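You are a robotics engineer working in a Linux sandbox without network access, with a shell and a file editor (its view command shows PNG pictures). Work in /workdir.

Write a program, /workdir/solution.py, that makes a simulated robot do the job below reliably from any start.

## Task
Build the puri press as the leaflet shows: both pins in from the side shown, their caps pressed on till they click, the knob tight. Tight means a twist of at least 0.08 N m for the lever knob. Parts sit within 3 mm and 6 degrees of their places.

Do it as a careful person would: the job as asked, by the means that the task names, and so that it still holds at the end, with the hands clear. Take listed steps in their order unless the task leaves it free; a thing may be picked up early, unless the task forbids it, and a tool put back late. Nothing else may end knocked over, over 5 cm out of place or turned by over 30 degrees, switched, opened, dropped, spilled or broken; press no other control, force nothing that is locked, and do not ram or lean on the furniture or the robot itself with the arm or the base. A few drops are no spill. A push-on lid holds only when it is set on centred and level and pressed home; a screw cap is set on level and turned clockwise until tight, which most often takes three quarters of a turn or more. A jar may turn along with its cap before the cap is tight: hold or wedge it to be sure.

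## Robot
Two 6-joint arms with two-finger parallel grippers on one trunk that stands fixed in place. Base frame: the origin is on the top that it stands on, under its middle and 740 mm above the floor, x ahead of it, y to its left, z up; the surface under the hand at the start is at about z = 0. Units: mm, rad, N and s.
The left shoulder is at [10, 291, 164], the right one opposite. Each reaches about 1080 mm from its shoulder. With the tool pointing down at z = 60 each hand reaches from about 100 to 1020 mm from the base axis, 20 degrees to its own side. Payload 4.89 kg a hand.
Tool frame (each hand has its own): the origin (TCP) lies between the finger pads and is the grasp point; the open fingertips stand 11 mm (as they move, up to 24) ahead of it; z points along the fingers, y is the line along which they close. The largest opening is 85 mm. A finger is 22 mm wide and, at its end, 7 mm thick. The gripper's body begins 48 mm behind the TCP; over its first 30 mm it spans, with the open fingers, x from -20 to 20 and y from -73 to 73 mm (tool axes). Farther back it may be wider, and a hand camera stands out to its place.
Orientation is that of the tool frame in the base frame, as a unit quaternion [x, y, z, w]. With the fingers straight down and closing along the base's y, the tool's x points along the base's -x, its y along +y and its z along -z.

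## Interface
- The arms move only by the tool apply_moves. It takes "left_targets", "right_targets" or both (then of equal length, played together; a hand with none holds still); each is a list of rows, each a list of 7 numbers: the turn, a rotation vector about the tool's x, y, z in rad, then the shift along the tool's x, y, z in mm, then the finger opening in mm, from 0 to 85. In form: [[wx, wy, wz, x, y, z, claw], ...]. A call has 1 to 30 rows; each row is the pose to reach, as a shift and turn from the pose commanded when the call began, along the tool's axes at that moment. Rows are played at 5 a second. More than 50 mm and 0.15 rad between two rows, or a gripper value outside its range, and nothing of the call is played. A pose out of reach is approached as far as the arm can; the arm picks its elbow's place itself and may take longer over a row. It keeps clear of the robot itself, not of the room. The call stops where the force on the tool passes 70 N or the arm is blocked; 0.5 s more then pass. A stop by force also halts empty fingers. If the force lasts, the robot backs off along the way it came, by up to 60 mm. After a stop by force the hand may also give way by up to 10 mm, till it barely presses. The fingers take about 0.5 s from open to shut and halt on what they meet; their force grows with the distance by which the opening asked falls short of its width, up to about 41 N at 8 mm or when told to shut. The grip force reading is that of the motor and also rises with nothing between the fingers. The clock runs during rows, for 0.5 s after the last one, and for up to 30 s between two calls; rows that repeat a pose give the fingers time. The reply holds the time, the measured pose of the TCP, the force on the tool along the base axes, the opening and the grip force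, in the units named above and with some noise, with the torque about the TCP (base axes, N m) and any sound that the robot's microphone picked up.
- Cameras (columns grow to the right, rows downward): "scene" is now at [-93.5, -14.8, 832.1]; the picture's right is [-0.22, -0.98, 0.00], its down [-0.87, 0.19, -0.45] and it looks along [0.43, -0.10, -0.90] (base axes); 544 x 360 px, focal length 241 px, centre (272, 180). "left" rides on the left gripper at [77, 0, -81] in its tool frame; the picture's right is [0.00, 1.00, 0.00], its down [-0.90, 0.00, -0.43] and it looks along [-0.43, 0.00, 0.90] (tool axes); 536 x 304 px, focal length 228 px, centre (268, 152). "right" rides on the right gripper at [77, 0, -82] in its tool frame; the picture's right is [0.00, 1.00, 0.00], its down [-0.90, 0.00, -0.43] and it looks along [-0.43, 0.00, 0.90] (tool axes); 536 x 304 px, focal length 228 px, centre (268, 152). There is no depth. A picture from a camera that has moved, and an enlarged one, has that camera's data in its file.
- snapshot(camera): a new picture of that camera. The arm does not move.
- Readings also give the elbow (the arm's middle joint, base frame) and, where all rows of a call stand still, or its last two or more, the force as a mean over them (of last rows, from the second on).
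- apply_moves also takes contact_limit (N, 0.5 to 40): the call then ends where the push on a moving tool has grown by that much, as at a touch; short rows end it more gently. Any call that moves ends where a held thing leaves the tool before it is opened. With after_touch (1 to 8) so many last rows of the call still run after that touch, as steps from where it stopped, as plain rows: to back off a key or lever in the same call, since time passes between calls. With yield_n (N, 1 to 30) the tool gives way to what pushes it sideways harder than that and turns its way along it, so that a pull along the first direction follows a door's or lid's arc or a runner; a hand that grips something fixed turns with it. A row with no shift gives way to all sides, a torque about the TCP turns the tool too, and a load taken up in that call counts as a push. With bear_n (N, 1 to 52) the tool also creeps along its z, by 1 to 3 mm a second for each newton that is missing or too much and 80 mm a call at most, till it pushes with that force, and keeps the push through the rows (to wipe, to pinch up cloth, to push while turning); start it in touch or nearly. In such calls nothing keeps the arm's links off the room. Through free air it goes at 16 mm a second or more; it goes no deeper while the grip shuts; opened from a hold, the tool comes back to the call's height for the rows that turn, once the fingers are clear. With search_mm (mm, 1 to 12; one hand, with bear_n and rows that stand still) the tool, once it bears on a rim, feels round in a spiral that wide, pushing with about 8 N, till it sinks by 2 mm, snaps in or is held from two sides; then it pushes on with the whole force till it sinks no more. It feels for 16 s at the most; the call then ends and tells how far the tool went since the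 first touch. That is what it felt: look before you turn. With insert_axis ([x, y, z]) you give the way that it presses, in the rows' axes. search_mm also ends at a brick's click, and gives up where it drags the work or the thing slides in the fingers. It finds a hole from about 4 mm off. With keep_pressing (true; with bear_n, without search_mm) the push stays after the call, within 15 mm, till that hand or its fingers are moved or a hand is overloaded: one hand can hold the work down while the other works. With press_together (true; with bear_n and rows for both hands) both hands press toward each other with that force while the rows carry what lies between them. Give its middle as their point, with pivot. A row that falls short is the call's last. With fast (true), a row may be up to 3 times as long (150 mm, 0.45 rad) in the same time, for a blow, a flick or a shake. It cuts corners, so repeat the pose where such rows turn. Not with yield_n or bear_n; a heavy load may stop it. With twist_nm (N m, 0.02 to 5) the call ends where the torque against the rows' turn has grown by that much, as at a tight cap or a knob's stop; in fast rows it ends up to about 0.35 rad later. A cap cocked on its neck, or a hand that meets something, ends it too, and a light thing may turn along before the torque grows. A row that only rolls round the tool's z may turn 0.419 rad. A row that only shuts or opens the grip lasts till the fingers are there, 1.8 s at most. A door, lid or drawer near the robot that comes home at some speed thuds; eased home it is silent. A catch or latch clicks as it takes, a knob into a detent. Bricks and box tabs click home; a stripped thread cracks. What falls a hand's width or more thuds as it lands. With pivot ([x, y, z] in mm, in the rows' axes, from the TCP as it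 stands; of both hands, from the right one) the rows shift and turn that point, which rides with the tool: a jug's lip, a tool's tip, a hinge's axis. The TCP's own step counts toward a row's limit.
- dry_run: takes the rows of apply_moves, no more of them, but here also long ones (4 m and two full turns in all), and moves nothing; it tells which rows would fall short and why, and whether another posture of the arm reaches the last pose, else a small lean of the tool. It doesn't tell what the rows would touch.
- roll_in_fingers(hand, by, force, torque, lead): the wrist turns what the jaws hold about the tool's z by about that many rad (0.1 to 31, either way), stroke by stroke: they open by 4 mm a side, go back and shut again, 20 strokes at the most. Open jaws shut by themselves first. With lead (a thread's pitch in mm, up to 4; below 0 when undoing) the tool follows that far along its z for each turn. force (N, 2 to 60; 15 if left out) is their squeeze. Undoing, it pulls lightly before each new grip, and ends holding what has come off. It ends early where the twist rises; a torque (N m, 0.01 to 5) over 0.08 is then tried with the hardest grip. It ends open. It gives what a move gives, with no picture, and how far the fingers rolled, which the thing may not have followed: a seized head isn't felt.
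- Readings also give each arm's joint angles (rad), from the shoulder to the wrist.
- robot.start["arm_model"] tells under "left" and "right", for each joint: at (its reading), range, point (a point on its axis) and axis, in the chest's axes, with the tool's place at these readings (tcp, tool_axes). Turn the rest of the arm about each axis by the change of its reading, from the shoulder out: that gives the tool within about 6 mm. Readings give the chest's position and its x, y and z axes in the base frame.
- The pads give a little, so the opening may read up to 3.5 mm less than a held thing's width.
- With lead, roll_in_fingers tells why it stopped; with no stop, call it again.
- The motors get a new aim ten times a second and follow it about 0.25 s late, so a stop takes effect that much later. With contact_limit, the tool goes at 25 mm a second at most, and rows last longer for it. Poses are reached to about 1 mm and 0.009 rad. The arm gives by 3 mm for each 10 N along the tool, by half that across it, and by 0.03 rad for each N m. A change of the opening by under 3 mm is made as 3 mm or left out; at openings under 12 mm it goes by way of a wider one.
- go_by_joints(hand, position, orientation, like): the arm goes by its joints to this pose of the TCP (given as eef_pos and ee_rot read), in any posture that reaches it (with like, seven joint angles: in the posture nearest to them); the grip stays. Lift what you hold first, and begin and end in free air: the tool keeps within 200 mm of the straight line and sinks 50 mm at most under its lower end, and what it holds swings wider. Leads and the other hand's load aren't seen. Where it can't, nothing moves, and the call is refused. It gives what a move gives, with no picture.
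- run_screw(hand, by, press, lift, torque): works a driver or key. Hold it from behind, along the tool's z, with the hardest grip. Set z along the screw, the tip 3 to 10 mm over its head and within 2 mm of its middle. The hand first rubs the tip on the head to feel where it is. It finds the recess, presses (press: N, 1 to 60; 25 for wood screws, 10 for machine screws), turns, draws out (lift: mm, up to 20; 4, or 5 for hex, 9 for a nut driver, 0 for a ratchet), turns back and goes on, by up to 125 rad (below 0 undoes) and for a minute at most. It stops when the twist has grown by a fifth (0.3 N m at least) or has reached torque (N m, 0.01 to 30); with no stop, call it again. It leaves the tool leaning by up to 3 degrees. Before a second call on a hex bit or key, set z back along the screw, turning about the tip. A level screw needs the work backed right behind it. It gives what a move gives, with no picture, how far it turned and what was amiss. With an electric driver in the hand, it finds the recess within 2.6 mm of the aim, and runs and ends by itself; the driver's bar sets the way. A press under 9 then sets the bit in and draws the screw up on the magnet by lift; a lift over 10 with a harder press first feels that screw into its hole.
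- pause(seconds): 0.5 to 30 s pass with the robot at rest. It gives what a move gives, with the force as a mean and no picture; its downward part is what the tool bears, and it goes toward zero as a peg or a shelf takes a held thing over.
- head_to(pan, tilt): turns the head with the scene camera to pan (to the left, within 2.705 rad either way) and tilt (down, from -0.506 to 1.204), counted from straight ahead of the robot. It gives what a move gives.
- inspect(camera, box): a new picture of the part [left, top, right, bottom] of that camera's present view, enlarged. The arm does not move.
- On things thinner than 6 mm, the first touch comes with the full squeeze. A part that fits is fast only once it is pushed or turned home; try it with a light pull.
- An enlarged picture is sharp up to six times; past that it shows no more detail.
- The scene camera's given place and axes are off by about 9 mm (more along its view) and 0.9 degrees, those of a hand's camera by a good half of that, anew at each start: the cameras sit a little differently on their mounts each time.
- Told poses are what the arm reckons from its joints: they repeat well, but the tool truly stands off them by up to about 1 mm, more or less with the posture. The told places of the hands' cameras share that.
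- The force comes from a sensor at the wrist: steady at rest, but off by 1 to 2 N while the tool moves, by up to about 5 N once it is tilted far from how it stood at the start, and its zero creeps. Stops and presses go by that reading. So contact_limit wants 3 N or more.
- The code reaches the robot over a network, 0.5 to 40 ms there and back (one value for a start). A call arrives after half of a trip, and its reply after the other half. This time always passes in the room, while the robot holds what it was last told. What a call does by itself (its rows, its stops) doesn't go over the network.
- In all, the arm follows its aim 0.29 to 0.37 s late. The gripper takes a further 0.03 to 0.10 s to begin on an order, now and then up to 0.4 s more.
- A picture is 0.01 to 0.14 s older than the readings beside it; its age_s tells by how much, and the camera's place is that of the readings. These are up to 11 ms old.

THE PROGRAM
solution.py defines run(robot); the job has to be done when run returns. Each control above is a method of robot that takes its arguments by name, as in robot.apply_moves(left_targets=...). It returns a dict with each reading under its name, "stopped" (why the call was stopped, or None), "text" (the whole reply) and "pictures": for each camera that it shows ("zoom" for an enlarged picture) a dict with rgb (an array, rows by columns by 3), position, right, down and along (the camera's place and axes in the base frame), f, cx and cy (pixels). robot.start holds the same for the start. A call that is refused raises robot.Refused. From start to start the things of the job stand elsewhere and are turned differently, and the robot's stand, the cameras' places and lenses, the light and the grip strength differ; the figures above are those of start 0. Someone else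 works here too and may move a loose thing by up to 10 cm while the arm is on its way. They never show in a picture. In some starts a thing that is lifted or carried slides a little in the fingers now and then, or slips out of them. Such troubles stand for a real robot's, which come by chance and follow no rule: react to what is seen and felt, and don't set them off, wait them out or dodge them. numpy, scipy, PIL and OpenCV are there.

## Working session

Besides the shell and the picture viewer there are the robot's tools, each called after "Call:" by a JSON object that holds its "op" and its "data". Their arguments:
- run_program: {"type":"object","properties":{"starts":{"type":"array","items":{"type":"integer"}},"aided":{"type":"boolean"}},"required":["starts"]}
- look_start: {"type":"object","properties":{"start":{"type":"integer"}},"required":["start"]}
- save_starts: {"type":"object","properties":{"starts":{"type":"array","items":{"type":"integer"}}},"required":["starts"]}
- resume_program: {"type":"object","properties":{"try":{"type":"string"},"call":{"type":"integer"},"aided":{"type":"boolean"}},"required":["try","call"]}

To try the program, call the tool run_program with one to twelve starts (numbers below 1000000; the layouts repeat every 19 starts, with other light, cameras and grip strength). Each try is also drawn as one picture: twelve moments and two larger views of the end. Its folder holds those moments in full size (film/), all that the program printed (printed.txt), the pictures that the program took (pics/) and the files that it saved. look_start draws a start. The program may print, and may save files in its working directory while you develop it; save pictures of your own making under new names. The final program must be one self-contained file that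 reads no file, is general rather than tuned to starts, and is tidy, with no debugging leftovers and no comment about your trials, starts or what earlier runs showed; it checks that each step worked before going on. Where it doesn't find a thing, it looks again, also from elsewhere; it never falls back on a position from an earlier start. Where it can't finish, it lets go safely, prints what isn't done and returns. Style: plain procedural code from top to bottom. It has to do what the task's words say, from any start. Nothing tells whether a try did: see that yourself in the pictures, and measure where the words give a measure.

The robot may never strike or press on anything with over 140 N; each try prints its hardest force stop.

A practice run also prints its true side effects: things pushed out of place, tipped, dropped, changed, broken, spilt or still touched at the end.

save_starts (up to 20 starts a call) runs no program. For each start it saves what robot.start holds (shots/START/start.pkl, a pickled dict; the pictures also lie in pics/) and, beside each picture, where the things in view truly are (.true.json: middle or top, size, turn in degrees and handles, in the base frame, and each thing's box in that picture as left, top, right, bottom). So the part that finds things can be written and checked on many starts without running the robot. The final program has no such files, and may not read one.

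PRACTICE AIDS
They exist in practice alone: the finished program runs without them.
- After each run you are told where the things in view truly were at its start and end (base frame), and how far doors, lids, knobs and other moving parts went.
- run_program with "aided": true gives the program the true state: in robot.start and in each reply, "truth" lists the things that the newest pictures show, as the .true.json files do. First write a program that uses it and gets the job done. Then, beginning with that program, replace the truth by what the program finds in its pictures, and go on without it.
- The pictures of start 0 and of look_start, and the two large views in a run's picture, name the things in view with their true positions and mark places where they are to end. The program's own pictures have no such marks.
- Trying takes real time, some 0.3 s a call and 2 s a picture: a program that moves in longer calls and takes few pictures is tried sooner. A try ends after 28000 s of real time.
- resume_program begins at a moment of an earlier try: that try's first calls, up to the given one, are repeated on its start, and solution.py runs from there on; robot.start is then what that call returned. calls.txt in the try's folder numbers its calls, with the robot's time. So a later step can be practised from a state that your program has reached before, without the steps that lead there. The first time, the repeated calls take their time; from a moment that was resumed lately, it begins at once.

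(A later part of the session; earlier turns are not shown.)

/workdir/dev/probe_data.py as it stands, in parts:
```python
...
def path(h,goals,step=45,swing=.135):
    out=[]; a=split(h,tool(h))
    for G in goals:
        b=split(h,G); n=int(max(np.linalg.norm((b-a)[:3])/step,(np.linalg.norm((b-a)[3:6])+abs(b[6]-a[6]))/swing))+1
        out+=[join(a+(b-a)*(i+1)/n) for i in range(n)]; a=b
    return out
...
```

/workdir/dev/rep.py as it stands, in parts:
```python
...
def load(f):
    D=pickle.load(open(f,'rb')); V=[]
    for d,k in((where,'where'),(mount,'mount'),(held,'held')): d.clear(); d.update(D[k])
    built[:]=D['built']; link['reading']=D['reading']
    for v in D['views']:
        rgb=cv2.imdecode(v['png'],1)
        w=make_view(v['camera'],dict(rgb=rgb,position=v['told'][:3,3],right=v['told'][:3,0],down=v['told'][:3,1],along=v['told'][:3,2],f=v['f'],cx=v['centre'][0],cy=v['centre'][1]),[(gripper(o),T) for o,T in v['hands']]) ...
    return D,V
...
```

Call:
{"op": "run_program", "data": {"starts": [310001,310002,310003,310004,310005,310006,310007,310008,310009,310010,310011,310012]}}

```text
start 310001: the program ran to its end; ended at 740 s after 430 calls; force stops 0; side effects: none; picture: runs/043_start310001/film.png
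truly, at the start (base frame, mm): press plate middle [369.0, 145.0, 25.0], turned -90.0 degrees; press lever middle [313.0, -197.0, 34.0], turned 89.0 degrees; hinge pin middle [237.0, 193.0, 26.0], turned -67.0 degrees; hinge pin middle [237.0, 89.0, 26.0], turned -98.0 degrees; lever knob middle [467.0, -314.0, 28.0], turned 162.0 degrees; pin cap middle [249.0, -283.0, 28.0], turned 0.0 degrees; pin cap middle [309.0, -283.0, 28.0], turned 0.0 degrees; puri press leaflet middle [599.0, -16.0, 133.0], turned -89.0 degrees; press base middle [332.0, -50.0, 45.0], turned -90.0 degrees; small bamboo board middle [340.0, -50.0, 13.0], turned -90.0 degrees; red chutney pot middle [528.0, 421.0, 26.0], turned -90.0 degrees
truly, at the end (base frame, mm): press plate middle [345.0, -53.0, 45.0], turned -89.0 degrees; press lever middle [340.0, -54.0, 71.0], turned -88.0 degrees; hinge pin middle [237.0, -53.0, 66.0], turned -178.0 degrees; hinge pin middle [423.0, -48.0, 42.0], turned -178.0 degrees; lever knob middle [441.0, -51.0, 90.0], turned -169.0 degrees; pin cap middle [238.0, -86.0, 66.0], turned -178.0 degrees; pin cap middle [424.0, -82.0, 42.0], turned 1.0 degrees; green chutney pot middle [528.0, 499.0, 26.0], turned -90.0 degrees; egg pakoda middle [444.0, 499.0, 25.0], turned -130.0 degrees; egg pakoda middle [368.0, 499.0, 25.0], turned 90.0 degrees; red chutney pot middle [528.0, 421.0, 26.0], turned -90.0 degrees; platter middle [450.0, 460.0, 6.0], turned -90.0 degrees; egg pakoda middle [444.0, 421.0, 25.0], turned -60.0 degrees; egg pakoda middle [368.0, 421.0, 25.0], turned 160.0 degrees
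The press is built.

start 310002: the program ran to its end; ended at 742 s after 417 calls; force stops 0; side effects: none; picture: runs/043_start310002/film.png
truly, at the start (base frame, mm): press plate middle [369.0, 195.0, 25.0], turned -90.0 degrees; press lever middle [343.0, -155.0, 33.0], turned -90.0 degrees; hinge pin middle [237.0, 243.0, 26.0], turned -85.0 degrees; hinge pin middle [237.0, 139.0, 26.0], turned -85.0 degrees; lever knob middle [341.0, -275.0, 28.0], turned -95.0 degrees; puri press leaflet middle [610.0, -2.0, 133.0], turned -92.0 degrees; red chutney pot middle [528.0, 471.0, 26.0], turned -90.0 degrees; egg pakoda middle [444.0, 471.0, 25.0], turned -60.0 degrees; egg pakoda middle [368.0, 471.0, 25.0], turned 160.0 degrees; platter middle [450.0, 510.0, 6.0], turned -90.0 degrees; press base middle [332.0, 0.0, 45.0], turned -90.0 degrees; green chutney pot middle [528.0, 549.0, 26.0], turned -90.0 degrees; egg pakoda middle [444.0, 549.0, 25.0], turned -130.0 degrees; small bamboo board middle [340.0, 0.0, 13.0], turned -90.0 degrees
truly, at the end (base frame, mm): press plate middle [345.0, -1.0, 45.0], turned -91.0 degrees; press lever middle [341.0, -1.0, 71.0], turned -91.0 degrees; hinge pin middle [238.0, 4.0, 66.0], turned -1.0 degrees; hinge pin middle [424.0, 0.0, 42.0], turned 179.0 degrees; lever knob middle [442.0, -2.0, 90.0], turned -62.0 degrees; pin cap middle [237.0, -29.0, 66.0], turned -1.0 degrees; pin cap middle [424.0, -33.0, 42.0], turned -1.0 degrees; green chutney pot middle [528.0, 549.0, 26.0], turned -90.0 degrees; egg pakoda middle [444.0, 549.0, 25.0], turned -130.0 degrees; red chutney pot middle [528.0, 471.0, 26.0], turned -90.0 degrees; egg pakoda middle [444.0, 471.0, 25.0], turned -60.0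 degrees; egg pakoda middle [368.0, 549.0, 25.0], turned 90.0 degrees; platter middle [450.0, 510.0, 6.0], turned -90.0 degrees; egg pakoda middle [368.0, 471.0, 25.0], turned 160.0 degrees
The press is built.

start 310003: the program ran to its end; ended at 734 s after 422 calls; force stops 0; side effects: none; picture: runs/043_start310003/film.png
truly, at the start (base frame, mm): press plate middle [319.0, 195.0, 25.0], turned -90.0 degrees; press lever middle [293.0, -155.0, 33.0], turned -90.0 degrees; hinge pin middle [187.0, 243.0, 26.0], turned -85.0 degrees; hinge pin middle [187.0, 139.0, 26.0], turned -85.0 degrees; lever knob middle [288.0, -288.0, 28.0], turned 146.0 degrees; pin cap middle [199.0, -233.0, 28.0], turned 0.0 degrees; puri press leaflet middle [554.0, 42.0, 133.0], turned -86.0 degrees; red chutney pot middle [478.0, 471.0, 26.0], turned -90.0 degrees; egg pakoda middle [394.0, 471.0, 25.0], turned -60.0 degrees; press base middle [282.0, 0.0, 45.0], turned -90.0 degrees; small bamboo board middle [290.0, 0.0, 13.0], turned -90.0 degrees; egg pakoda middle [318.0, 471.0, 25.0], turned 160.0 degrees; platter middle [400.0, 510.0, 6.0], turned -90.0 degrees; green chutney pot middle [478.0, 549.0, 26.0], turned -90.0 degrees; egg pakoda middle [394.0, 549.0, 25.0], turned -130.0 degrees
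truly, at the end (base frame, mm): press plate middle [295.0, -1.0, 45.0], turned -90.0 degrees; press lever middle [291.0, -1.0, 71.0], turned -90.0 degrees; hinge pin middle [188.0, 2.0, 66.0], turned -180.0 degrees; hinge pin middle [374.0, 1.0, 42.0], turned 180.0 degrees; lever knob middle [392.0, 0.0, 90.0], turned -174.0 degrees; pin cap middle [188.0, -31.0, 66.0], turned -1.0 degrees; pin cap middle [374.0, -32.0, 42.0], turned 0.0 degrees; green chutney pot middle [478.0, 549.0, 26.0], turned -90.0 degrees; red chutney pot middle [478.0, 471.0, 26.0], turned -90.0 degrees; egg pakoda middle [394.0, 549.0, 25.0], turned -130.0 degrees; egg pakoda middle [394.0, 471.0, 25.0], turned -60.0 degrees; platter middle [400.0, 510.0, 6.0], turned -90.0 degrees
The press is built.

start 310004: the program ran to its end; ended at 780 s after 423 calls; force stops 0; side effects: none; picture: runs/043_start310004/film.png
truly, at the start (base frame, mm): press plate middle [375.0, 150.0, 25.0], turned 82.0 degrees; press lever middle [343.0, -205.0, 33.0], turned -90.0 degrees; hinge pin middle [237.0, 193.0, 26.0], turned -85.0 degrees; hinge pin middle [237.0, 89.0, 26.0], turned -85.0 degrees; lever knob middle [361.0, -325.0, 28.0], turned 124.0 degrees; puri press leaflet middle [599.0, -74.0, 133.0], turned -90.0 degrees; press base middle [332.0, -50.0, 45.0], turned -90.0 degrees; small bamboo board middle [340.0, -50.0, 13.0], turned -90.0 degrees; red chutney pot middle [528.0, 421.0, 26.0], turned -90.0 degrees; egg pakoda middle [444.0, 421.0, 25.0], turned -60.0 degrees; egg pakoda middle [368.0, 421.0, 25.0], turned 160.0 degrees; platter middle [450.0, 460.0, 6.0], turned -90.0 degrees; green chutney pot middle [528.0, 499.0, 26.0], turned -90.0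 degrees
truly, at the end (base frame, mm): press plate middle [345.0, -52.0, 45.0], turned -91.0 degrees; press lever middle [341.0, -53.0, 71.0], turned -91.0 degrees; hinge pin middle [424.0, -51.0, 42.0], turned 179.0 degrees; hinge pin middle [238.0, -46.0, 66.0], turned -4.0 degrees; lever knob middle [442.0, -55.0, 90.0], turned 165.0 degrees; pin cap middle [237.0, -79.0, 66.0], turned -2.0 degrees; pin cap middle [424.0, -84.0, 42.0], turned 179.0 degrees; green chutney pot middle [528.0, 499.0, 26.0], turned -90.0 degrees; egg pakoda middle [444.0, 499.0, 25.0], turned -130.0 degrees; egg pakoda middle [368.0, 499.0, 25.0], turned 90.0 degrees; red chutney pot middle [528.0, 421.0, 26.0], turned -90.0 degrees; egg pakoda middle [444.0, 421.0, 25.0], turned -60.0 degrees; platter middle [450.0, 460.0, 6.0], turned -90.0 degrees; egg pakoda middle [368.0, 421.0, 25.0], turned 160.0 degrees
The press is built.

start 310005: the program ran to its end; ended at 720 s after 432 calls; force stops 0; side effects: none; picture: runs/043_start310005/film.png
truly, at the start (base frame, mm): press plate middle [319.0, 195.0, 25.0], turned -90.0 degrees; press lever middle [293.0, -155.0, 33.0], turned -90.0 degrees; hinge pin middle [187.0, 243.0, 26.0], turned -85.0 degrees; hinge pin middle [187.0, 139.0, 26.0], turned -85.0 degrees; lever knob middle [409.0, -251.0, 28.0], turned 141.0 degrees; puri press leaflet middle [558.0, -2.0, 133.0], turned -89.0 degrees; press base middle [282.0, 0.0, 45.0], turned -90.0 degrees
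truly, at the end (base frame, mm): press plate middle [294.0, 0.0, 45.0], turned -93.0 degrees; press lever middle [290.0, 2.0, 71.0], turned -92.0 degrees; hinge pin middle [187.0, 10.0, 66.0], turned -3.0 degrees; hinge pin middle [373.0, -2.0, 42.0], turned 177.0 degrees; lever knob middle [391.0, -3.0, 90.0], turned 171.0 degrees; pin cap middle [371.0, -35.0, 42.0], turned -3.0 degrees; pin cap middle [185.0, -23.0, 66.0], turned -3.0 degrees; green chutney pot middle [478.0, 549.0, 26.0], turned -90.0 degrees; red chutney pot middle [478.0, 471.0, 26.0], turned -90.0 degrees; egg pakoda middle [394.0, 549.0, 25.0], turned -130.0 degrees; egg pakoda middle [394.0, 471.0, 25.0], turned -60.0 degrees; platter middle [400.0, 510.0, 6.0], turned -90.0 degrees
The press is built.

start 310006: the program ran to its end; ended at 1030 s after 508 calls; force stops 0; side effects: none; picture: runs/043_start310006/film.png
truly, at the start (base frame, mm): press plate middle [269.0, 245.0, 25.0], turned -90.0 degrees; press lever middle [200.0, -143.0, 25.0], turned -87.0 degrees; hinge pin middle [137.0, 189.0, 26.0], turned -85.0 degrees; lever knob middle [347.0, -211.0, 28.0], turned -108.0 degrees; pin cap middle [149.0, -183.0, 28.0], turned 0.0 degrees; pin cap middle [209.0, -183.0, 28.0], turned 0.0 degrees; puri press leaflet middle [510.0, 134.0, 133.0], turned -90.0 degrees; red chutney pot middle [428.0, 521.0, 26.0], turned -90.0 degrees; egg pakoda middle [344.0, 521.0, 25.0], turned -60.0 degrees; green chutney pot middle [428.0, 599.0, 26.0], turned -90.0 degrees; egg pakoda middle [268.0, 521.0, 25.0], turned 160.0 degrees; platter middle [350.0, 560.0, 6.0], turned -90.0 degrees; egg pakoda middle [344.0, 599.0, 25.0], turned -130.0 degrees
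truly, at the end (base frame, mm): press plate middle [246.0, 48.0, 45.0], turned -91.0 degrees; press lever middle [247.0, 54.0, 78.0], turned -92.0 degrees; hinge pin middle [136.0, 293.0, 26.0], turned -1.0 degrees; hinge pin middle [325.0, 49.0, 42.0], turned 179.0 degrees; lever knob middle [347.0, -211.0, 28.0], turned -108.0 degrees; pin cap middle [149.0, -183.0, 28.0], turned 0.0 degrees; pin cap middle [324.0, 15.0, 42.0], turned 178.0 degrees; green chutney pot middle [428.0, 599.0, 26.0], turned -90.0 degrees; red chutney pot middle [428.0, 521.0, 26.0], turned -90.0 degrees; egg pakoda middle [344.0, 599.0, 25.0], turned -130.0 degrees; egg pakoda middle [344.0, 521.0, 25.0], turned -60.0 degrees; platter middle [350.0, 560.0, 6.0], turned -90.0 degrees
Setback: the fingers didn't get down to the lever.
Setback: the lever doesn't sit right.
Setback: no hand can get at the lever.
Setback: no hand can get at the lever.
Setback: no hand can get at the lever.
Setback: no hand can get at the lever.
Setback: no hand can get at the lever.
Setback: no hand can get at the lever.
Setback: no hand can get at the lever.
Not done: lever, near pin, near cap, knob.

start 310007: the program ran to its end; ended at 779 s after 449 calls; force stops 0; side effects: none; picture: runs/043_start310007/film.png
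truly, at the start (base frame, mm): press plate middle [369.0, 95.0, 25.0], turned -90.0 degrees; press lever middle [292.0, -384.0, 25.0], turned -86.0 degrees; hinge pin middle [237.0, 143.0, 26.0], turned -85.0 degrees; hinge pin middle [237.0, 39.0, 26.0], turned -85.0 degrees; lever knob middle [327.0, -220.0, 28.0], turned 169.0 degrees; puri press leaflet middle [603.0, -168.0, 133.0], turned -87.0 degrees; red chutney pot middle [528.0, 371.0, 26.0], turned -90.0 degrees; egg pakoda middle [444.0, 371.0, 25.0], turned -60.0 degrees; egg pakoda middle [368.0, 371.0, 25.0], turned 160.0 degrees; platter middle [450.0, 410.0, 6.0], turned -90.0 degrees; green chutney pot middle [528.0, 449.0, 26.0], turned -90.0 degrees; press base middle [332.0, -100.0, 45.0], turned -90.0 degrees; egg pakoda middle [444.0, 449.0, 25.0], turned -130.0 degrees; small bamboo board middle [340.0, -100.0, 13.0], turned -90.0 degrees
truly, at the end (base frame, mm): press plate middle [345.0, -102.0, 45.0], turned -90.0 degrees; press lever middle [342.0, -103.0, 71.0], turned -90.0 degrees; hinge pin middle [239.0, -99.0, 65.0], turned -3.0 degrees; hinge pin middle [424.0, -100.0, 42.0], turned 180.0 degrees; lever knob middle [444.0, -104.0, 90.0], turned -98.0 degrees; pin cap middle [238.0, -132.0, 65.0], turned -1.0 degrees; pin cap middle [424.0, -133.0, 42.0], turned 0.0 degrees; green chutney pot middle [528.0, 449.0, 26.0], turned -90.0 degrees; egg pakoda middle [444.0, 449.0, 25.0], turned -130.0 degrees; egg pakoda middle [368.0, 449.0, 25.0], turned 90.0 degrees; platter middle [450.0, 410.0, 6.0], turned -90.0 degrees; red chutney pot middle [528.0, 371.0, 26.0], turned -90.0 degrees; egg pakoda middle [444.0, 371.0, 25.0], turned -60.0 degrees; egg pakoda middle [368.0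, 371.0, 25.0], turned 160.0 degrees
Setback: no hand can get at the lever.
The press is built.

start 310008: the program ran to its end; ended at 1625 s after 899 calls; force stops 0; side effects: none; picture: runs/043_start310008/film.png
truly, at the start (base frame, mm): press plate middle [330.0, 231.0, 25.0], turned 16.0 degrees; press lever middle [293.0, -155.0, 33.0], turned -90.0 degrees; hinge pin middle [187.0, 243.0, 26.0], turned -85.0 degrees; hinge pin middle [187.0, 139.0, 26.0], turned -85.0 degrees; lever knob middle [386.0, -202.0, 28.0], turned 78.0 degrees; pin cap middle [199.0, -233.0, 28.0], turned 0.0 degrees; pin cap middle [259.0, -233.0, 28.0], turned 0.0 degrees; puri press leaflet middle [557.0, -13.0, 133.0], turned -87.0 degrees; press base middle [282.0, 0.0, 45.0], turned -90.0 degrees; red chutney pot middle [478.0, 471.0, 26.0], turned -90.0 degrees; small bamboo board middle [290.0, 0.0, 13.0], turned -90.0 degrees; egg pakoda middle [394.0, 471.0, 25.0], turned -60.0 degrees
truly, at the end (base frame, mm): press plate middle [342.0, 147.0, 45.0], turned -93.0 degrees; press lever middle [339.0, 142.0, 71.0], turned -89.0 degrees; hinge pin middle [227.0, 386.0, 26.0], turned -1.0 degrees; hinge pin middle [421.0, 145.0, 42.0], turned 0.0 degrees; lever knob middle [439.0, -48.0, 28.0], turned 77.0 degrees; pin cap middle [421.0, 112.0, 43.0], turned -1.0 degrees; green chutney pot middle [478.0, 559.0, 26.0], turned -89.0 degrees; red chutney pot middle [479.0, 482.0, 26.0], turned -89.0 degrees; egg pakoda middle [394.0, 560.0, 25.0], turned -129.0 degrees; egg pakoda middle [395.0, 483.0, 25.0], turned -59.0 degrees; platter middle [401.0, 524.0, 6.0], turned -89.0 degrees; egg pakoda middle [318.0, 560.0, 25.0], turned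 91.0 degrees; egg pakoda middle [319.0, 482.0, 25.0], turned 161.0 degrees
Setback: the views of the base don't agree.
Setback: the left hand didn't get where it was sent.
Setback: the right hand didn't get where it was sent.
Setback: the right hand didn't get where it was sent.
Setback: the far cap won't lie right.
Setback: the far cap can't be brought to its place.
Setback: the far cap can't be brought to its place.
Setback: the far cap doesn't sit right.
Setback: the lever slipped out of the fingers.
Setback: the lever isn't where it was.
Setback: the lever isn't where it was.
Setback: the lever can't be brought to its place.
Setback: the lever slipped out of the fingers.
Setback: the lever doesn't sit right.
Setback: no hand can get at the lever.
Setback: no hand can get at the lever.
Setback: no hand can get at the lever.
Not done: lever, near pin, near cap, knob.

start 310009: the program ran to its end; ended at 741 s after 427 calls; force stops 0; side effects: none; picture: runs/043_start310009/film.png
truly, at the start (base frame, mm): press plate middle [365.0, 180.0, 25.0], turned 75.0 degrees; press lever middle [300.0, -193.0, 32.0], turned 103.0 degrees; hinge pin middle [237.0, 193.0, 26.0], turned -85.0 degrees; hinge pin middle [237.0, 89.0, 26.0], turned -85.0 degrees; lever knob middle [450.0, -224.0, 28.0], turned -61.0 degrees; pin cap middle [249.0, -283.0, 28.0], turned 0.0 degrees; pin cap middle [309.0, -283.0, 28.0], turned 0.0 degrees; puri press leaflet middle [600.0, -44.0, 133.0], turned -93.0 degrees; press base middle [332.0, -50.0, 45.0], turned -90.0 degrees; small bamboo board middle [340.0, -50.0, 13.0], turned -90.0 degrees; red chutney pot middle [528.0, 421.0, 26.0], turned -90.0 degrees; egg pakoda middle [444.0, 421.0, 25.0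], turned -60.0 degrees; egg pakoda middle [368.0, 421.0, 25.0], turned 160.0 degrees; platter middle [450.0, 460.0, 6.0], turned -90.0 degrees; green chutney pot middle [528.0, 499.0, 26.0], turned -90.0 degrees
truly, at the end (base frame, mm): press plate middle [345.0, -52.0, 45.0], turned -93.0 degrees; press lever middle [340.0, -53.0, 71.0], turned -92.0 degrees; hinge pin middle [238.0, -46.0, 66.0], turned 178.0 degrees; hinge pin middle [424.0, -53.0, 42.0], turned 179.0 degrees; lever knob middle [442.0, -57.0, 90.0], turned -43.0 degrees; pin cap middle [236.0, -79.0, 66.0], turned -2.0 degrees; pin cap middle [423.0, -86.0, 42.0], turned -2.0 degrees; green chutney pot middle [528.0, 499.0, 26.0], turned -90.0 degrees; egg pakoda middle [444.0, 499.0, 25.0], turned -130.0 degrees; egg pakoda middle [368.0, 499.0, 25.0], turned 90.0 degrees; red chutney pot middle [528.0, 421.0, 26.0], turned -90.0 degrees; egg pakoda middle [444.0, 421.0, 25.0], turned -60.0 degrees; platter middle [450.0, 460.0, 6.0], turned -90.0 degrees; egg pakoda middle [368.0, 421.0, 25.0], turned 160.0 degrees
The press is built.

start 310010: the program ran to its end; ended at 884 s after 558 calls; force stops 0; side effects: none; picture: runs/043_start310010/film.png
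truly, at the start (base frame, mm): press plate middle [250.0, 145.0, 25.0], turned -8.0 degrees; press lever middle [243.0, -205.0, 33.0], turned -90.0 degrees; hinge pin middle [137.0, 193.0, 26.0], turned -85.0 degrees; hinge pin middle [137.0, 89.0, 26.0], turned -85.0 degrees; lever knob middle [262.0, -330.0, 28.0], turned 12.0 degrees; puri press leaflet middle [513.0, -59.0, 133.0], turned -90.0 degrees
truly, at the end (base frame, mm): press plate middle [245.0, -51.0, 45.0], turned -90.0 degrees; press lever middle [243.0, -52.0, 71.0], turned -90.0 degrees; hinge pin middle [139.0, -49.0, 65.0], turned -175.0 degrees; hinge pin middle [325.0, -49.0, 42.0], turned -180.0 degrees; lever knob middle [344.0, -52.0, 90.0], turned 152.0 degrees; pin cap middle [139.0, -82.0, 65.0], turned 0.0 degrees; pin cap middle [325.0, -82.0, 42.0], turned 0.0 degrees; green chutney pot middle [428.0, 499.0, 26.0], turned -90.0 degrees; red chutney pot middle [428.0, 421.0, 26.0], turned -90.0 degrees; platter middle [350.0, 460.0, 6.0], turned -90.0 degrees; egg pakoda middle [344.0, 421.0, 25.0], turned -60.0 degrees
Setback: the lever sat askew.
The press is built.

start 310011: the program ran to its end; ended at 1106 s after 709 calls; force stops 0; side effects: none; picture: runs/043_start310011/film.png
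truly, at the start (base frame, mm): press plate middle [319.0, 195.0, 25.0], turned -90.0 degrees; press lever middle [280.0, -149.0, 33.0], turned -90.0 degrees; hinge pin middle [187.0, 243.0, 26.0], turned -85.0 degrees; hinge pin middle [187.0, 139.0, 26.0], turned -85.0 degrees; lever knob middle [303.0, -277.0, 28.0], turned 57.0 degrees; pin cap middle [199.0, -233.0, 28.0], turned 0.0 degrees; pin cap middle [259.0, -233.0, 28.0], turned 0.0 degrees; puri press leaflet middle [557.0, -46.0, 133.0], turned -90.0 degrees; press base middle [282.0, 0.0, 45.0], turned -90.0 degrees; red chutney pot middle [478.0, 471.0, 26.0], turned -90.0 degrees; small bamboo board middle [290.0, 0.0, 13.0], turned -90.0 degrees
truly, at the end (base frame, mm): press plate middle [296.0, -2.0, 45.0], turned -90.0 degrees; press lever middle [293.0, -2.0, 71.0], turned -90.0 degrees; hinge pin middle [189.0, 2.0, 65.0], turned -176.0 degrees; hinge pin middle [375.0, 1.0, 42.0], turned -3.0 degrees; lever knob middle [394.0, -2.0, 90.0], turned 143.0 degrees; pin cap middle [189.0, -31.0, 66.0], turned -178.0 degrees; pin cap middle [375.0, -32.0, 42.0], turned -1.0 degrees; green chutney pot middle [478.0, 549.0, 26.0], turned -90.0 degrees; red chutney pot middle [478.0, 471.0, 26.0], turned -90.0 degrees; egg pakoda middle [394.0, 549.0, 25.0], turned -130.0 degrees; egg pakoda middle [394.0, 471.0, 25.0], turned -60.0 degrees; platter middle [400.0, 510.0, 6.0], turned -90.0 degrees
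Setback: the knob slipped out of the fingers.
Setback: the knob slipped out of the fingers.
Setback: the knob slipped out of the fingers.
Setback: the lever sat askew.
The press is built.

start 310012: the program ran to its end; ended at 854 s after 515 calls; force stops 0; side effects: none; picture: runs/043_start310012/film.png
truly, at the start (base frame, mm): press plate middle [374.0, 200.0, 25.0], turned 17.0 degrees; press lever middle [362.0, -161.0, 33.0], turned -105.0 degrees; hinge pin middle [237.0, 243.0, 26.0], turned -85.0 degrees; hinge pin middle [237.0, 139.0, 26.0], turned -85.0 degrees; lever knob middle [537.0, -268.0, 16.0], turned 108.0 degrees; puri press leaflet middle [608.0, -5.0, 133.0], turned -91.0 degrees; red chutney pot middle [528.0, 471.0, 26.0], turned -90.0 degrees; egg pakoda middle [444.0, 471.0, 25.0], turned -60.0 degrees; press base middle [332.0, 0.0, 45.0], turned -90.0 degrees; egg pakoda middle [368.0, 471.0, 25.0], turned 160.0 degrees; small bamboo board middle [340.0, 0.0, 13.0], turned -90.0 degrees; platter middle [450.0, 510.0, 6.0], turned -90.0 degrees; green chutney pot middle [528.0, 549.0, 26.0], turned -90.0 degrees; egg pakoda middle [444.0, 549.0, 25.0], turned -130.0 degrees
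truly, at the end (base frame, mm): press plate middle [346.0, -1.0, 45.0], turned -91.0 degrees; press lever middle [343.0, -3.0, 71.0], turned -91.0 degrees; hinge pin middle [239.0, 3.0, 65.0], turned -120.0 degrees; hinge pin middle [425.0, 0.0, 42.0], turned 180.0 degrees; lever knob middle [444.0, -4.0, 90.0], turned -168.0 degrees; pin cap middle [239.0, -31.0, 65.0], turned -2.0 degrees; pin cap middle [425.0, -33.0, 42.0], turned 0.0 degrees; green chutney pot middle [528.0, 549.0, 26.0], turned -90.0 degrees; egg pakoda middle [444.0, 549.0, 25.0], turned -130.0 degrees; red chutney pot middle [528.0, 471.0, 26.0], turned -90.0 degrees; egg pakoda middle [444.0, 471.0, 25.0], turned -60.0 degrees; egg pakoda middle [368.0, 549.0, 25.0], turned 90.0 degrees; platter middle [450.0, 510.0, 6.0], turned -90.0 degrees; egg pakoda middle [368.0, 471.0, 25.0], turned 160.0 degrees
Setback: the knob slipped out of the fingers.
The press is built.
```

View /workdir/runs/043_start310008/film.png

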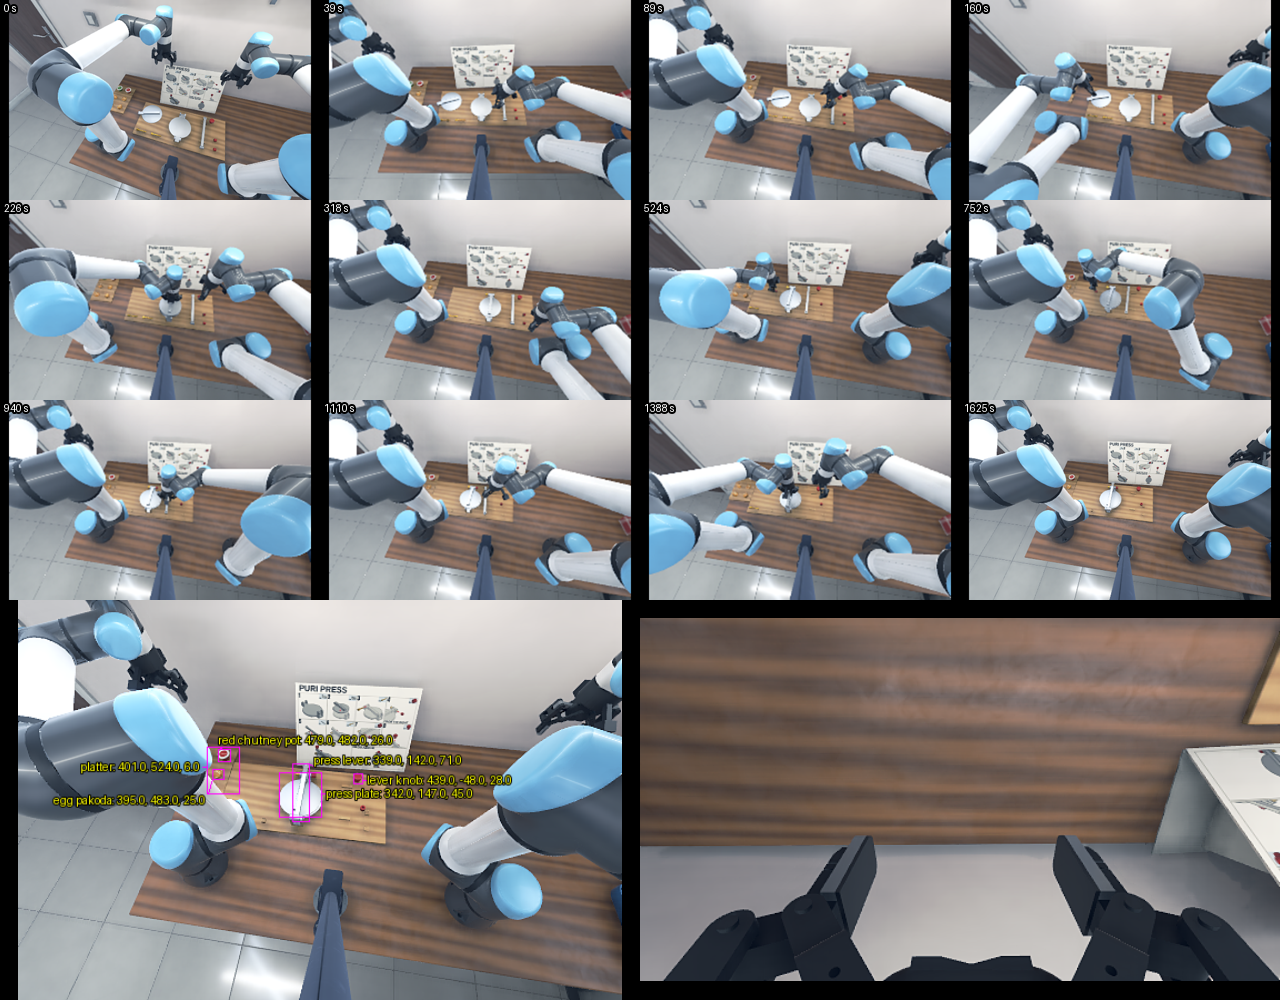

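```bash
cd /workdir && ls runs/043_start310008 runs/043_start310008/film && ls runs/043_start310008/pics | head -50 && head -90 runs/043_start310008/calls.txt | cut -c1-220; cat src/z_dev.py; cat dev/stack.py
```

```text
runs/043_start310008:
calls.txt
film
film.png
pics
printed.txt
solution.py

runs/043_start310008/film:
00_0s.png
01_39s.png
02_89s.png
03_160s.png
04_226s.png
05_318s.png
06_524s.png
07_752s.png
08_940s.png
09_1110s.png
10_1388s.png
11_1625s.png
000_left.json
000_left.png
000_right.json
000_right.png
000_scene.json
000_scene.png
009_scene.json
009_scene.png
010_zoom.json
010_zoom.png
015_zoom.json
015_zoom.png
019_zoom.json
019_zoom.png
025_zoom.json
025_zoom.png
032_zoom.json
032_zoom.png
037_zoom.json
037_zoom.png
043_zoom.json
043_zoom.png
049_scene.json
049_scene.png
050_zoom.json
050_zoom.png
055_zoom.json
055_zoom.png
059_zoom.json
059_zoom.png
065_zoom.json
065_zoom.png
072_zoom.json
072_zoom.png
077_zoom.json
077_zoom.png
083_zoom.json
083_zoom.png
091_zoom.json
091_zoom.png
098_zoom.json
098_zoom.png
101_zoom.json
101_zoom.png
106_zoom.json
106_zoom.png
111_zoom.json
111_zoom.png
117_zoom.json
117_zoom.png
1 2.7 s apply_moves
2 5.6 s apply_moves
3 5.7 s dry_run
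4 7.0 s apply_moves
5 7.0 s dry_run
6 8.3 s apply_moves
7 9.5 s head_to
8 9.5 s snapshot
9 9.6 s inspect
10 11.8 s dry_run
11 11.9 s dry_run
12 15.6 s apply_moves
13 15.6 s inspect
14 15.7 s dry_run
15 15.7 s dry_run
16 19.8 s apply_moves
17 19.8 s inspect
18 19.9 s dry_run
19 20.0 s dry_run
20 25.1 s apply_moves
21 27.0 s apply_moves
22 27.0 s inspect
23 27.0 s dry_run
24 30.7 s apply_moves
25 30.8 s dry_run
26 30.9 s dry_run
27 34.7 s apply_moves
28 34.7 s inspect
29 34.8 s dry_run
30 34.8 s dry_run
31 38.9 s apply_moves
32 39.0 s inspect
33 39.0 s dry_run
34 39.1 s dry_run
35 44.2 s apply_moves
36 46.1 s apply_moves
37 46.1 s inspect
38 46.2 s dry_run
39 49.9 s apply_moves
40 59.4 s head_to
41 59.5 s snapshot
42 59.5 s inspect
43 62.3 s dry_run
44 62.4 s dry_run
45 66.1 s apply_moves
46 66.1 s inspect
47 66.2 s dry_run
48 66.2 s dry_run
49 70.3 s apply_moves
50 70.3 s inspect
51 70.4 s dry_run
52 70.5 s dry_run
53 75.6 s apply_moves
54 77.5 s apply_moves
55 77.5 s inspect
56 77.5 s dry_run
57 81.2 s apply_moves
58 81.3 s dry_run
59 81.3 s dry_run
60 85.0 s apply_moves
61 85.1 s inspect
62 85.2 s dry_run
63 85.2 s dry_run
64 89.3 s apply_moves
65 89.3 s inspect
66 89.4 s dry_run
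67 89.4 s dry_run
68 94.5 s apply_moves
69 96.4 s apply_moves
70 96.5 s inspect
71 96.5 s dry_run
72 100.2 s apply_moves
73 109.3 s dry_run
74 109.4 s dry_run
75 112.3 s apply_moves
76 112.3 s inspect
77 112.4 s dry_run
78 115.3 s apply_moves
79 115.4 s dry_run
80 115.4 s dry_run
81 118.3 s apply_moves
82 118.3 s inspect
83 118.4 s dry_run
84 121.3 s apply_moves
85 121.3 s inspect
86 151.3 s dry_run
87 151.4 s dry_run
88 154.7 s apply_moves
89 154.8 s inspect
90 154.9 s dry_run


# ================================================================ development wrappers
import time as _time, pickle as _pickle
np.set_printoptions(precision=2, suppress=True, linewidth=200)
_D = dict(n=0, t0=_time.time(), truth={}, depth=0, dry=0, keep=[])
def _log(*a):
    with open('log.txt', 'a') as f:
        print(f"{link.get('reading',{}).get('clock',0):6.1f} {_time.time()-_D['t0']:5.0f}", '  '*_D['depth'], *a, file=f)
def _ps(n, T):
    return 'None' if T is None else f"{middle(n,T).round(1)} z{T[:3,2].round(2)} yaw{np.degrees(np.arctan2(T[1,0],T[0,0])):.1f}"
def _draw(views, poses, txt):
    ims = []
    for view in views[-3:]:
        im = np.ascontiguousarray(view['raw']).copy()
        for n, T in poses.items():
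            if T is None: continue
            P, uv, ac, rim = traced(view, n, T); fr = unhidden(view, n, at(T, P))
            for p, k in zip(uv[fr], rim[fr]): cv2.circle(im, (int(p[0]*16-8), int(p[1]*16-8)), 9, (0,255,0) if k else (255,0,255), -1, cv2.LINE_AA, 4)
        cv2.putText(im, f"{_D['n']} {view['camera']} {txt}", (3, 12), 0, 0.42, (255,255,0), 1, cv2.LINE_AA)
        ims.append(cv2.resize(im, (536, 304)))
    cv2.imwrite(f"d{_D['n']:03d}.jpg", np.hstack(ims)[:, :, ::-1], [1, 88]); _D['n'] += 1
    return f"d{_D['n']-1:03d}"
def _wrap(name, before=None, after=None):
    f = globals()[name]
    def g(*a, **k):
        if before: _log(name, before(*a, **k)); _D['depth'] += 1
        try: r = f(*a, **k)
        except Setback as e:
            _log('!!', name, e); raise
        finally:
            if before: _D['depth'] -= 1
        if after:
            t = after(r, *a, **k)
            if t is not None: _log('<' + name, t)
        return r
    globals()[name] = g
def _mv(r, camera, picture, hands):
    r['hs'] = [(round(opening(h)), tool(h)) for h in SIDE]; r['raw'] = picture['rgb']; _D['keep'].append(r); del _D['keep'][:-8]
    for v in _D['keep'][:-3]: v['maps'].clear()
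def _note(r, reply):
    odd = [f"{k}: {str(v)[:150]}" for k, v in reply.items() if 'reach' in k or k == 'heard']
    if r or odd: return f"{str(r)[:110]} {odd} FL{force('left')} FR{force('right')}"
def _meas(r, name, point, radius):
    V = _D['keep'][-2:]; ns = [STEPS[name][0], name]
    T = inv(goal(name)) @ where[name]
    s = f"{name} rel {T[:3,3]} rot {rotvec(T[:3,:3]) if kind(name) not in ROUND else T[:3,2]} base {where['base'][:3,3]} {np.degrees(rotvec(where['base'][:3,:3])[2]):.2f} sh {np.array([[match([v],n,where[n])[1] for v in V] for n in ns]).ravel()} off {np.abs([v['off'][:3] for v in V]).max():.2f}"
    if name in ('plate', 'lever'): s += f" mid {at(inv(goal(name)), middle(name))[1]:.1f}"
    if name in held:
        D = held[name]['pose'] @ inv(held[name]['grip']['pose']); s += f" inhand {(held[name]['pose']-held[name]['grip']['pose'])[:3,3]} {rotvec(D[:3,:3])[1]:.3f}"
    return s + ' ' + _draw(V, {n: where[n] for n in ns}, 'measure ' + name)
def _ident(r, views, name, point, reach):
    return f"{name} {r} {_ps(name, where.get(name))} sh {np.array([match([v],name,where[name])[1] for v in views]) if name in where else ''} " + _draw(views, {name: where.get(name)}, 'identify ' + name)
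def _stock(r, veer):
    V = _D['keep'][-3:]
    return _draw(V, where, 'stock') + ''.join(f"\n        {n} {_ps(n,T)} {match(V,n,T)[1]:.2f}" for n, T in where.items())
def _dry(r, *a): _D['dry'] += 1
def _tp(T): return None if T is None else f"{T[:3,3].round()} z{T[:3,2].round(2)} x{T[:3,0].round(2)}"
import copy as _copy
def _dumping(name, count):
    f = globals()[name]
    def g(*a, **k):
        state = _copy.deepcopy(dict(where=where, mount=mount, held=held, built=built, reading={k: v for k, v in link['reading'].items() if k[:4] in ('left', 'righ')}))
        try: return f(*a, **k)
        finally:
            V = a[0] if name == 'identify' else _D['keep'][-count:]
            state.update(call=name, args=a[1:] if name == 'identify' else a, views=[dict(camera=v['camera'], told=v['told'], f=v['f'], centre=v['centre'], png=cv2.imencode('.jpg', v['raw'], [1, 97])[1], hands=v['hs']) for v in V])
            _pickle.dump(state, open(f"s{_D['n']:03d}.pkl", 'wb'))
    globals()[name] = g
_dumping('measure', 2); _dumping('identify', 0); _dumping('take_stock', 3)
_measure = measure
def measure(name, point, radius):
    try: return _measure(name, point, radius)
    except Setback:
        _log('measure failed', _draw(_D['keep'][-2:], {n: where[n] for n in (STEPS[name][0], name)}, 'FAILED ' + name)); raise
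_wrap('settle', after=lambda r, h, g: f"{h} {(tool(h)-g)[:3,3]} {norm((tool(h)-g)[:3,:3]):.3f}")
_wrap('make_view', after=_mv); _wrap('take_note', after=_note); _wrap('measure', after=_meas); _wrap('identify', after=_ident)
_wrap('take_stock', after=_stock); _wrap('reaches', after=_dry)
_wrap('calibrate', before=lambda a: a, after=lambda r, a: f"{_ps('base', where['base'])} L{mount['left']} R{mount['right']} sh {np.array([match([v],'base',where['base'])[1] for v in _D['keep'][-7:]])}")
_wrap('build', before=lambda n, a: f'{n.upper()} {a}')
_wrap('lookout', after=lambda r, h, *a: f"{h} {_tp(tool(h))} dry {_D['dry']}")
_wrap('plan_pick', after=lambda r, n: f"{r[0]} {_tp(r[2])} rest {_tp(r[3])} dry {_D['dry']}")
_wrap('pick_up', after=lambda r, h, *a: f"opening {opening(h)} grip {link['reading'][h+'_grasp_force']}")
_wrap('feel', after=lambda r, h, *a: f"{h} short {r:.1f} F{force(h)}")
_wrap('lower', after=lambda r, h, *a: f"{h} height {r:.1f} F{force(h)}")
_wrap('brace', after=lambda r, h, *a: f"{h} {_tp(tool(h))} dry {_D['dry']}")
_wrap('squeeze', after=lambda r, n: f"{n in fast} FL{force('left')} FR{force('right')}")
_wrap('put_down', before=lambda n, T: n); _wrap('line_up', before=lambda n, a: n); _wrap('check', before=lambda n, a: n); _wrap('true_up', before=lambda a: a); _wrap('hand_over', before=lambda n: n)
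_wrap('overview', before=lambda *a: a)
_run = run
def run(robot):
    try: _run(robot)
    except Exception:
        import traceback; _log(traceback.format_exc()); raise
    _log('end')
import sys,cv2,numpy as np,glob
d=glob.glob('/workdir/runs/'+sys.argv[1])[0]; cols=int(sys.argv[2]); ims=[cv2.imread(f'{d}/d{int(n):03d}.jpg') for n in sys.argv[3:]]
w=max(i.shape[1] for i in ims); ims=[np.pad(i,((0,0),(0,w-i.shape[1]),(0,0))) for i in ims]
while len(ims)%cols: ims.append(ims[0]*0)
cv2.imwrite('/workdir/pics/m.png',np.vstack([np.hstack(ims[i:i+cols]) for i in range(0,len(ims),cols)]))
```

```bash
cd /workdir && cat runs/043_start310008/printed.txt; grep -v dry_run runs/043_start310008/calls.txt | awk '$2>150 && $2<560' | tr '\n' ';' | sed 's/ s apply_moves/m/g; s/ s inspect/ I/g'; python - <<'E'
import cv2,numpy as np,glob
fs=sorted(glob.glob('/workdir/runs/043_start310008/film/*.png'))[3:9]
ims=[cv2.imread(f) for f in fs]; print(ims[0].shape)
cv2.imwrite('/workdir/pics/m.png',np.vstack([np.hstack(ims[i:i+3]) for i in (0,3)]))
E
```

```text
Setback: the views of the base don't agree.
Setback: the left hand didn't get where it was sent.
Setback: the right hand didn't get where it was sent.
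Setback: the right hand didn't get where it was sent.
Setback: the far cap won't lie right.
Setback: the far cap can't be brought to its place.
Setback: the far cap can't be brought to its place.
Setback: the far cap doesn't sit right.
Setback: the lever slipped out of the fingers.
Setback: the lever isn't where it was.
Setback: the lever isn't where it was.
Setback: the lever can't be brought to its place.
Setback: the lever slipped out of the fingers.
Setback: the lever doesn't sit right.
Setback: no hand can get at the lever.
Setback: no hand can get at the lever.
Setback: no hand can get at the lever.
Not done: lever, near pin, near cap, knob.
88 154.7m;89 154.8 I;92 159.7m;93 159.7 I;96 162.2m;98 164.4m;99 164.4 I;100 166.7m;101 169.4m;102 170.5m;103 171.7m;105 175.1m;106 177.2m;109 180.3m;110 180.3 I;112 183.3m;115 186.4m;116 186.4 I;118 189.4m;119 189.4 I;121 191.3m;124 194.8m;125 194.8 I;128 199.7m;129 199.8 I;132 202.2m;134 204.4m;135 204.4 I;136 206.7m;137 209.4m;138 210.5m;139 211.6m;140 213.3m;141 215.2m;144 219.3m;147 222.6m;148 222.7 I;149 222.7 I;150 226.2m;151 226.2 I;152 226.2 I;153 228.2m;154 229.3m;155 234.0m;156 235.5m;157 237.2m;158 237.5 I;159 237.5 I;161 241.9m;162 243.6m;165 249.1m;166 252.6m;167 252.6 I;170 257.6m;171 257.6 I;174 260.1m;176 262.6m;177 262.7 I;178 264.8m;179 267.5m;180 268.6m;181 270.1m;182 272.0m;185 274.3m;188 279.1m;189 279.1 I;190 279.1 I;191 285.1m;192 285.1 I;193 285.2 I;194 287.0m;195 288.1m;196 290.8m;197 290.9 I;198 290.9 I;199 296.0m;200 296.1 I;201 296.1 I;202 298.8m;203 300.4m;204 300.7 I;205 300.7 I;207 305.5m;210 310.9m;211 313.4m;212 313.4 I;216 318.1m;217 318.1 I;223 321.0m;225 323.3m;226 323.3 I;227 325.7m;228 328.4m;229 329.5m;230 330.6m;231 332.1m;232 334.0m;234 338.0m;235 339.5m;236 341.2m;243 344.7m;244 344.8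 I;246 348.0m;247 348.1 I;251 380.9m;254 383.9m;255 383.9 I;257 386.7m;258 386.7 I;261 406.8m;262 409.3m;263 410.8m;264 413.4m;265 414.9m;266 416.6m;268 421.8m;271 425.4m;272 425.4 I;275 430.4m;276 430.4 I;278 433.7m;289 436.2m;291 439.6m;292 439.6 I;293 442.0m;294 444.7m;295 445.8m;296 446.9m;297 448.4m;298 450.3m;300 453.7m;301 455.2m;302 457.8m;303 459.2m;304 460.9m;305 462.6m;308 466.2m;309 466.2 I;312 471.2m;313 471.2 I;315 474.5m;326 477.0m;328 479.8m;329 479.8 I;330 482.1m;331 484.8m;332 486.3m;333 488.2m;335 491.6m;336 493.1m;337 495.9m;338 497.4m;339 499.1m;340 500.8m;343 506.2m;344 507.3m;345 507.3 I;348 512.3m;349 512.4 I;351 515.7m;362 518.2m;364 521.6m;365 521.6 I;366 523.9m;367 526.6m;368 527.7m;369 529.2m;370 531.1m;372 534.5m;373 536.0m;374 538.8m;375 540.3m;376 542.0m;377 543.7m;380 547.3m;381 547.3 I;384 552.2m;385 552.3 I;387 555.6m;398 558.1m;(400, 640, 3)
```

View /workdir/pics/m.png

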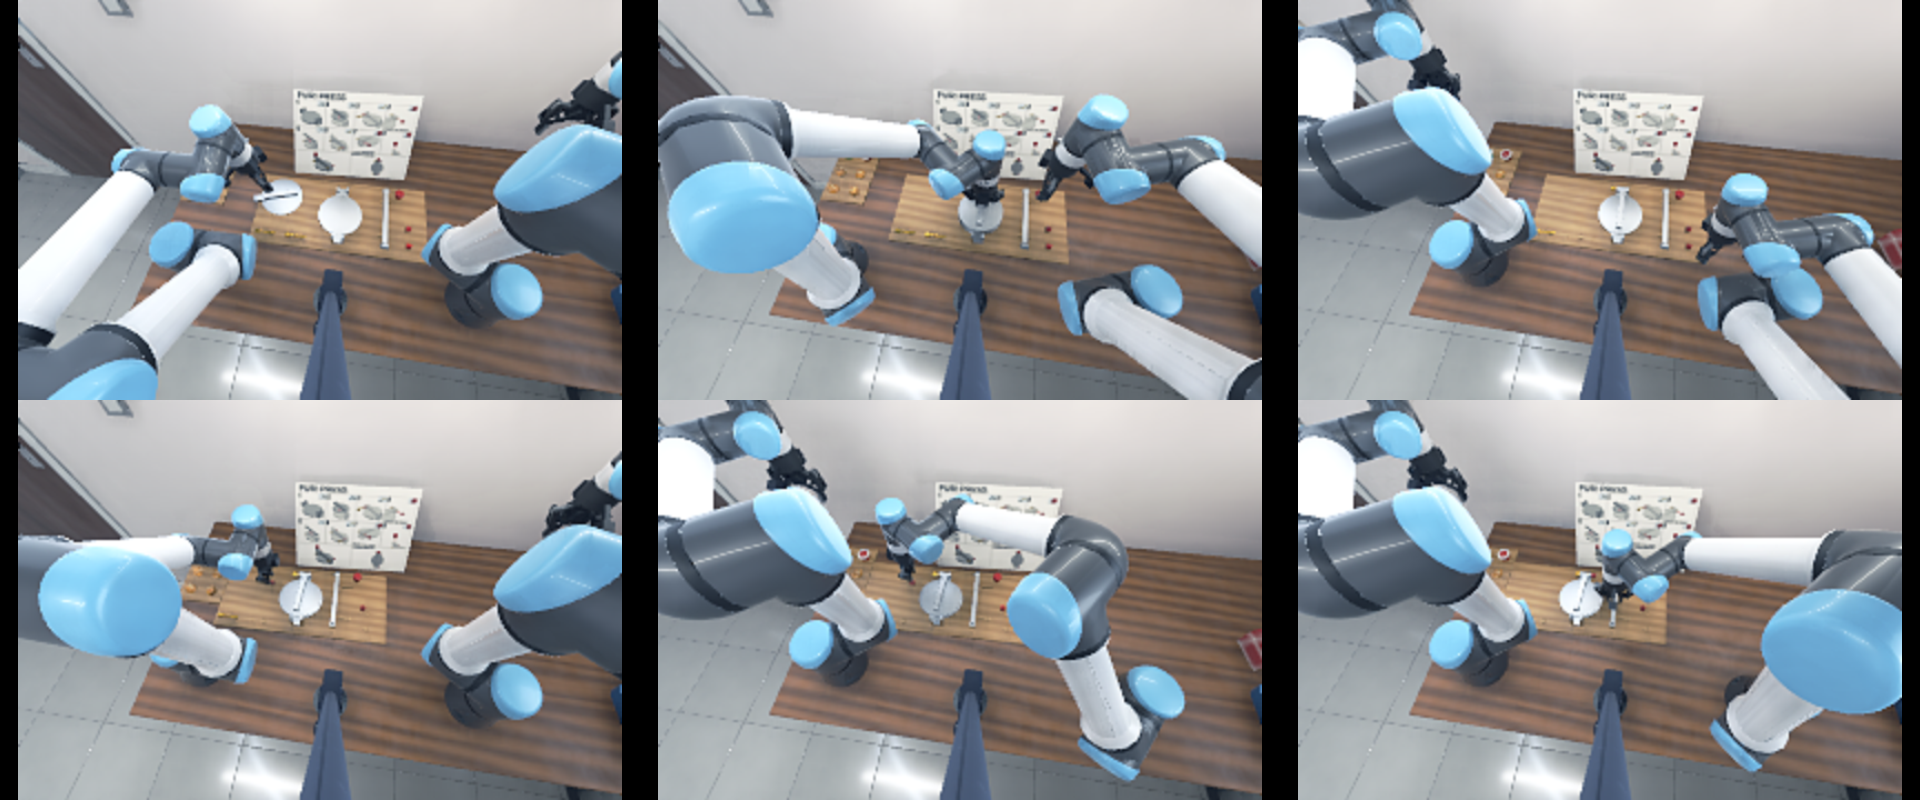

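```bash
cd /workdir && sed -n 205,275p runs/043_start310008/calls.txt | tr '\n' ';'; python - <<'E'
import cv2,numpy as np,glob,json,os
d='/workdir/runs/043_start310008/pics/'
fs=sorted(glob.glob(d+'*_zoom.png'))
print([os.path.basename(f)[:3] for f in fs])
print(open(fs[30][:-3]+'json').read())
E
```

```text
205 300.7 s inspect;206 302.0 s dry_run;207 305.5 s apply_moves;208 305.6 s dry_run;209 305.8 s dry_run;210 310.9 s apply_moves;211 313.4 s apply_moves;212 313.4 s inspect;213 313.5 s dry_run;214 313.5 s dry_run;215 313.6 s dry_run;216 318.1 s apply_moves;217 318.1 s inspect;218 318.9 s dry_run;219 319.0 s dry_run;220 319.1 s dry_run;221 319.2 s dry_run;222 319.3 s dry_run;223 321.0 s apply_moves;224 321.0 s dry_run;225 323.3 s apply_moves;226 323.3 s inspect;227 325.7 s apply_moves;228 328.4 s apply_moves;229 329.5 s apply_moves;230 330.6 s apply_moves;231 332.1 s apply_moves;232 334.0 s apply_moves;233 334.5 s dry_run;234 338.0 s apply_moves;235 339.5 s apply_moves;236 341.2 s apply_moves;237 341.3 s dry_run;238 341.4 s dry_run;239 341.4 s dry_run;240 341.4 s dry_run;241 341.5 s dry_run;242 341.6 s dry_run;243 344.7 s apply_moves;244 344.8 s inspect;245 344.9 s dry_run;246 348.0 s apply_moves;247 348.1 s inspect;248 378.1 s dry_run;249 378.2 s dry_run;250 378.4 s dry_run;251 380.9 s apply_moves;252 381.1 s dry_run;253 381.2 s dry_run;254 383.9 s apply_moves;255 383.9 s inspect;256 384.0 s dry_run;257 386.7 s apply_moves;258 386.7 s inspect;259 401.0 s dry_run;260 401.7 s dry_run;261 406.8 s apply_moves;262 409.3 s apply_moves;263 410.8 s apply_moves;264 413.4 s apply_moves;265 414.9 s apply_moves;266 416.6 s apply_moves;267 416.9 s dry_run;268 421.8 s apply_moves;269 422.0 s dry_run;270 422.1 s dry_run;271 425.4 s apply_moves;272 425.4 s inspect;273 425.5 s dry_run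;274 425.7 s dry_run;275 430.4 s apply_moves;['010', '015', '019', '025', '032', '037', '043', '050', '055', '059', '065', '072', '077', '083', '091', '098', '101', '106', '111', '117', '130', '136', '139', '146', '150', '157', '171', '172', '175', '176', '182', '183', '193', '197', '203', '216', '217', '220', '221', '225', '226', '228', '229', '233', '234', '241', '247', '256', '275', '278', '287', '290', '306', '310', '326', '344', '348', '365', '382', '386', '402', '419', '424', '440', '460', '467', '470', '475', '479', '487', '495', '498', '513', '517', '526', '534', '537', '551', '555', '563', '575', '576', '578', '579', '581', '582', '584', '585', '616', '617', '625', '631', '634', '642', '643', '650', '654', '659', '675', '682', '685', '690', '694', '699', '705', '713', '716', '720', '724', '730', '736', '743', '746', '751', '755', '760', '771', '776', '792', '795', '807', '811', '817', '831', '837', '840', '844', '848', '854', '866', '867', '869', '870', '872', '873', '879', '880', '889', '895', '898', '902', '906', '913', '919', '922', '926', '930', '937', '943', '946', '950', '954']
{"position": [376.4, 0.7, 195.1], "right": [0.0087, -1.0, -0.0031], "down": [-0.902, -0.0092, 0.4318], "along": [-0.4318, -0.0009, -0.902], "f": 257.7, "cx": 274.8, "cy": 171.9, "age_s": 0.046}
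```

```bash
cd /workdir && python - <<'E'
import cv2,numpy as np,glob,json,os
d='/workdir/runs/043_start310008/pics/'
ims=[]
for n in ['233','234','241','247','256','275','278','287','290','306','310','326']:
    im=cv2.resize(cv2.imread(d+n+'_zoom.png'),(536,304)); j=json.load(open(d+n+'_zoom.json'))
    cv2.putText(im,f"{n} {np.round(j['position'])}",(3,14),0,0.5,(0,255,255),1,cv2.LINE_AA); ims.append(im)
cv2.imwrite('/workdir/pics/m.png',np.vstack([np.hstack(ims[i:i+3]) for i in range(0,12,3)]))
E
```

```text
(no output)
```

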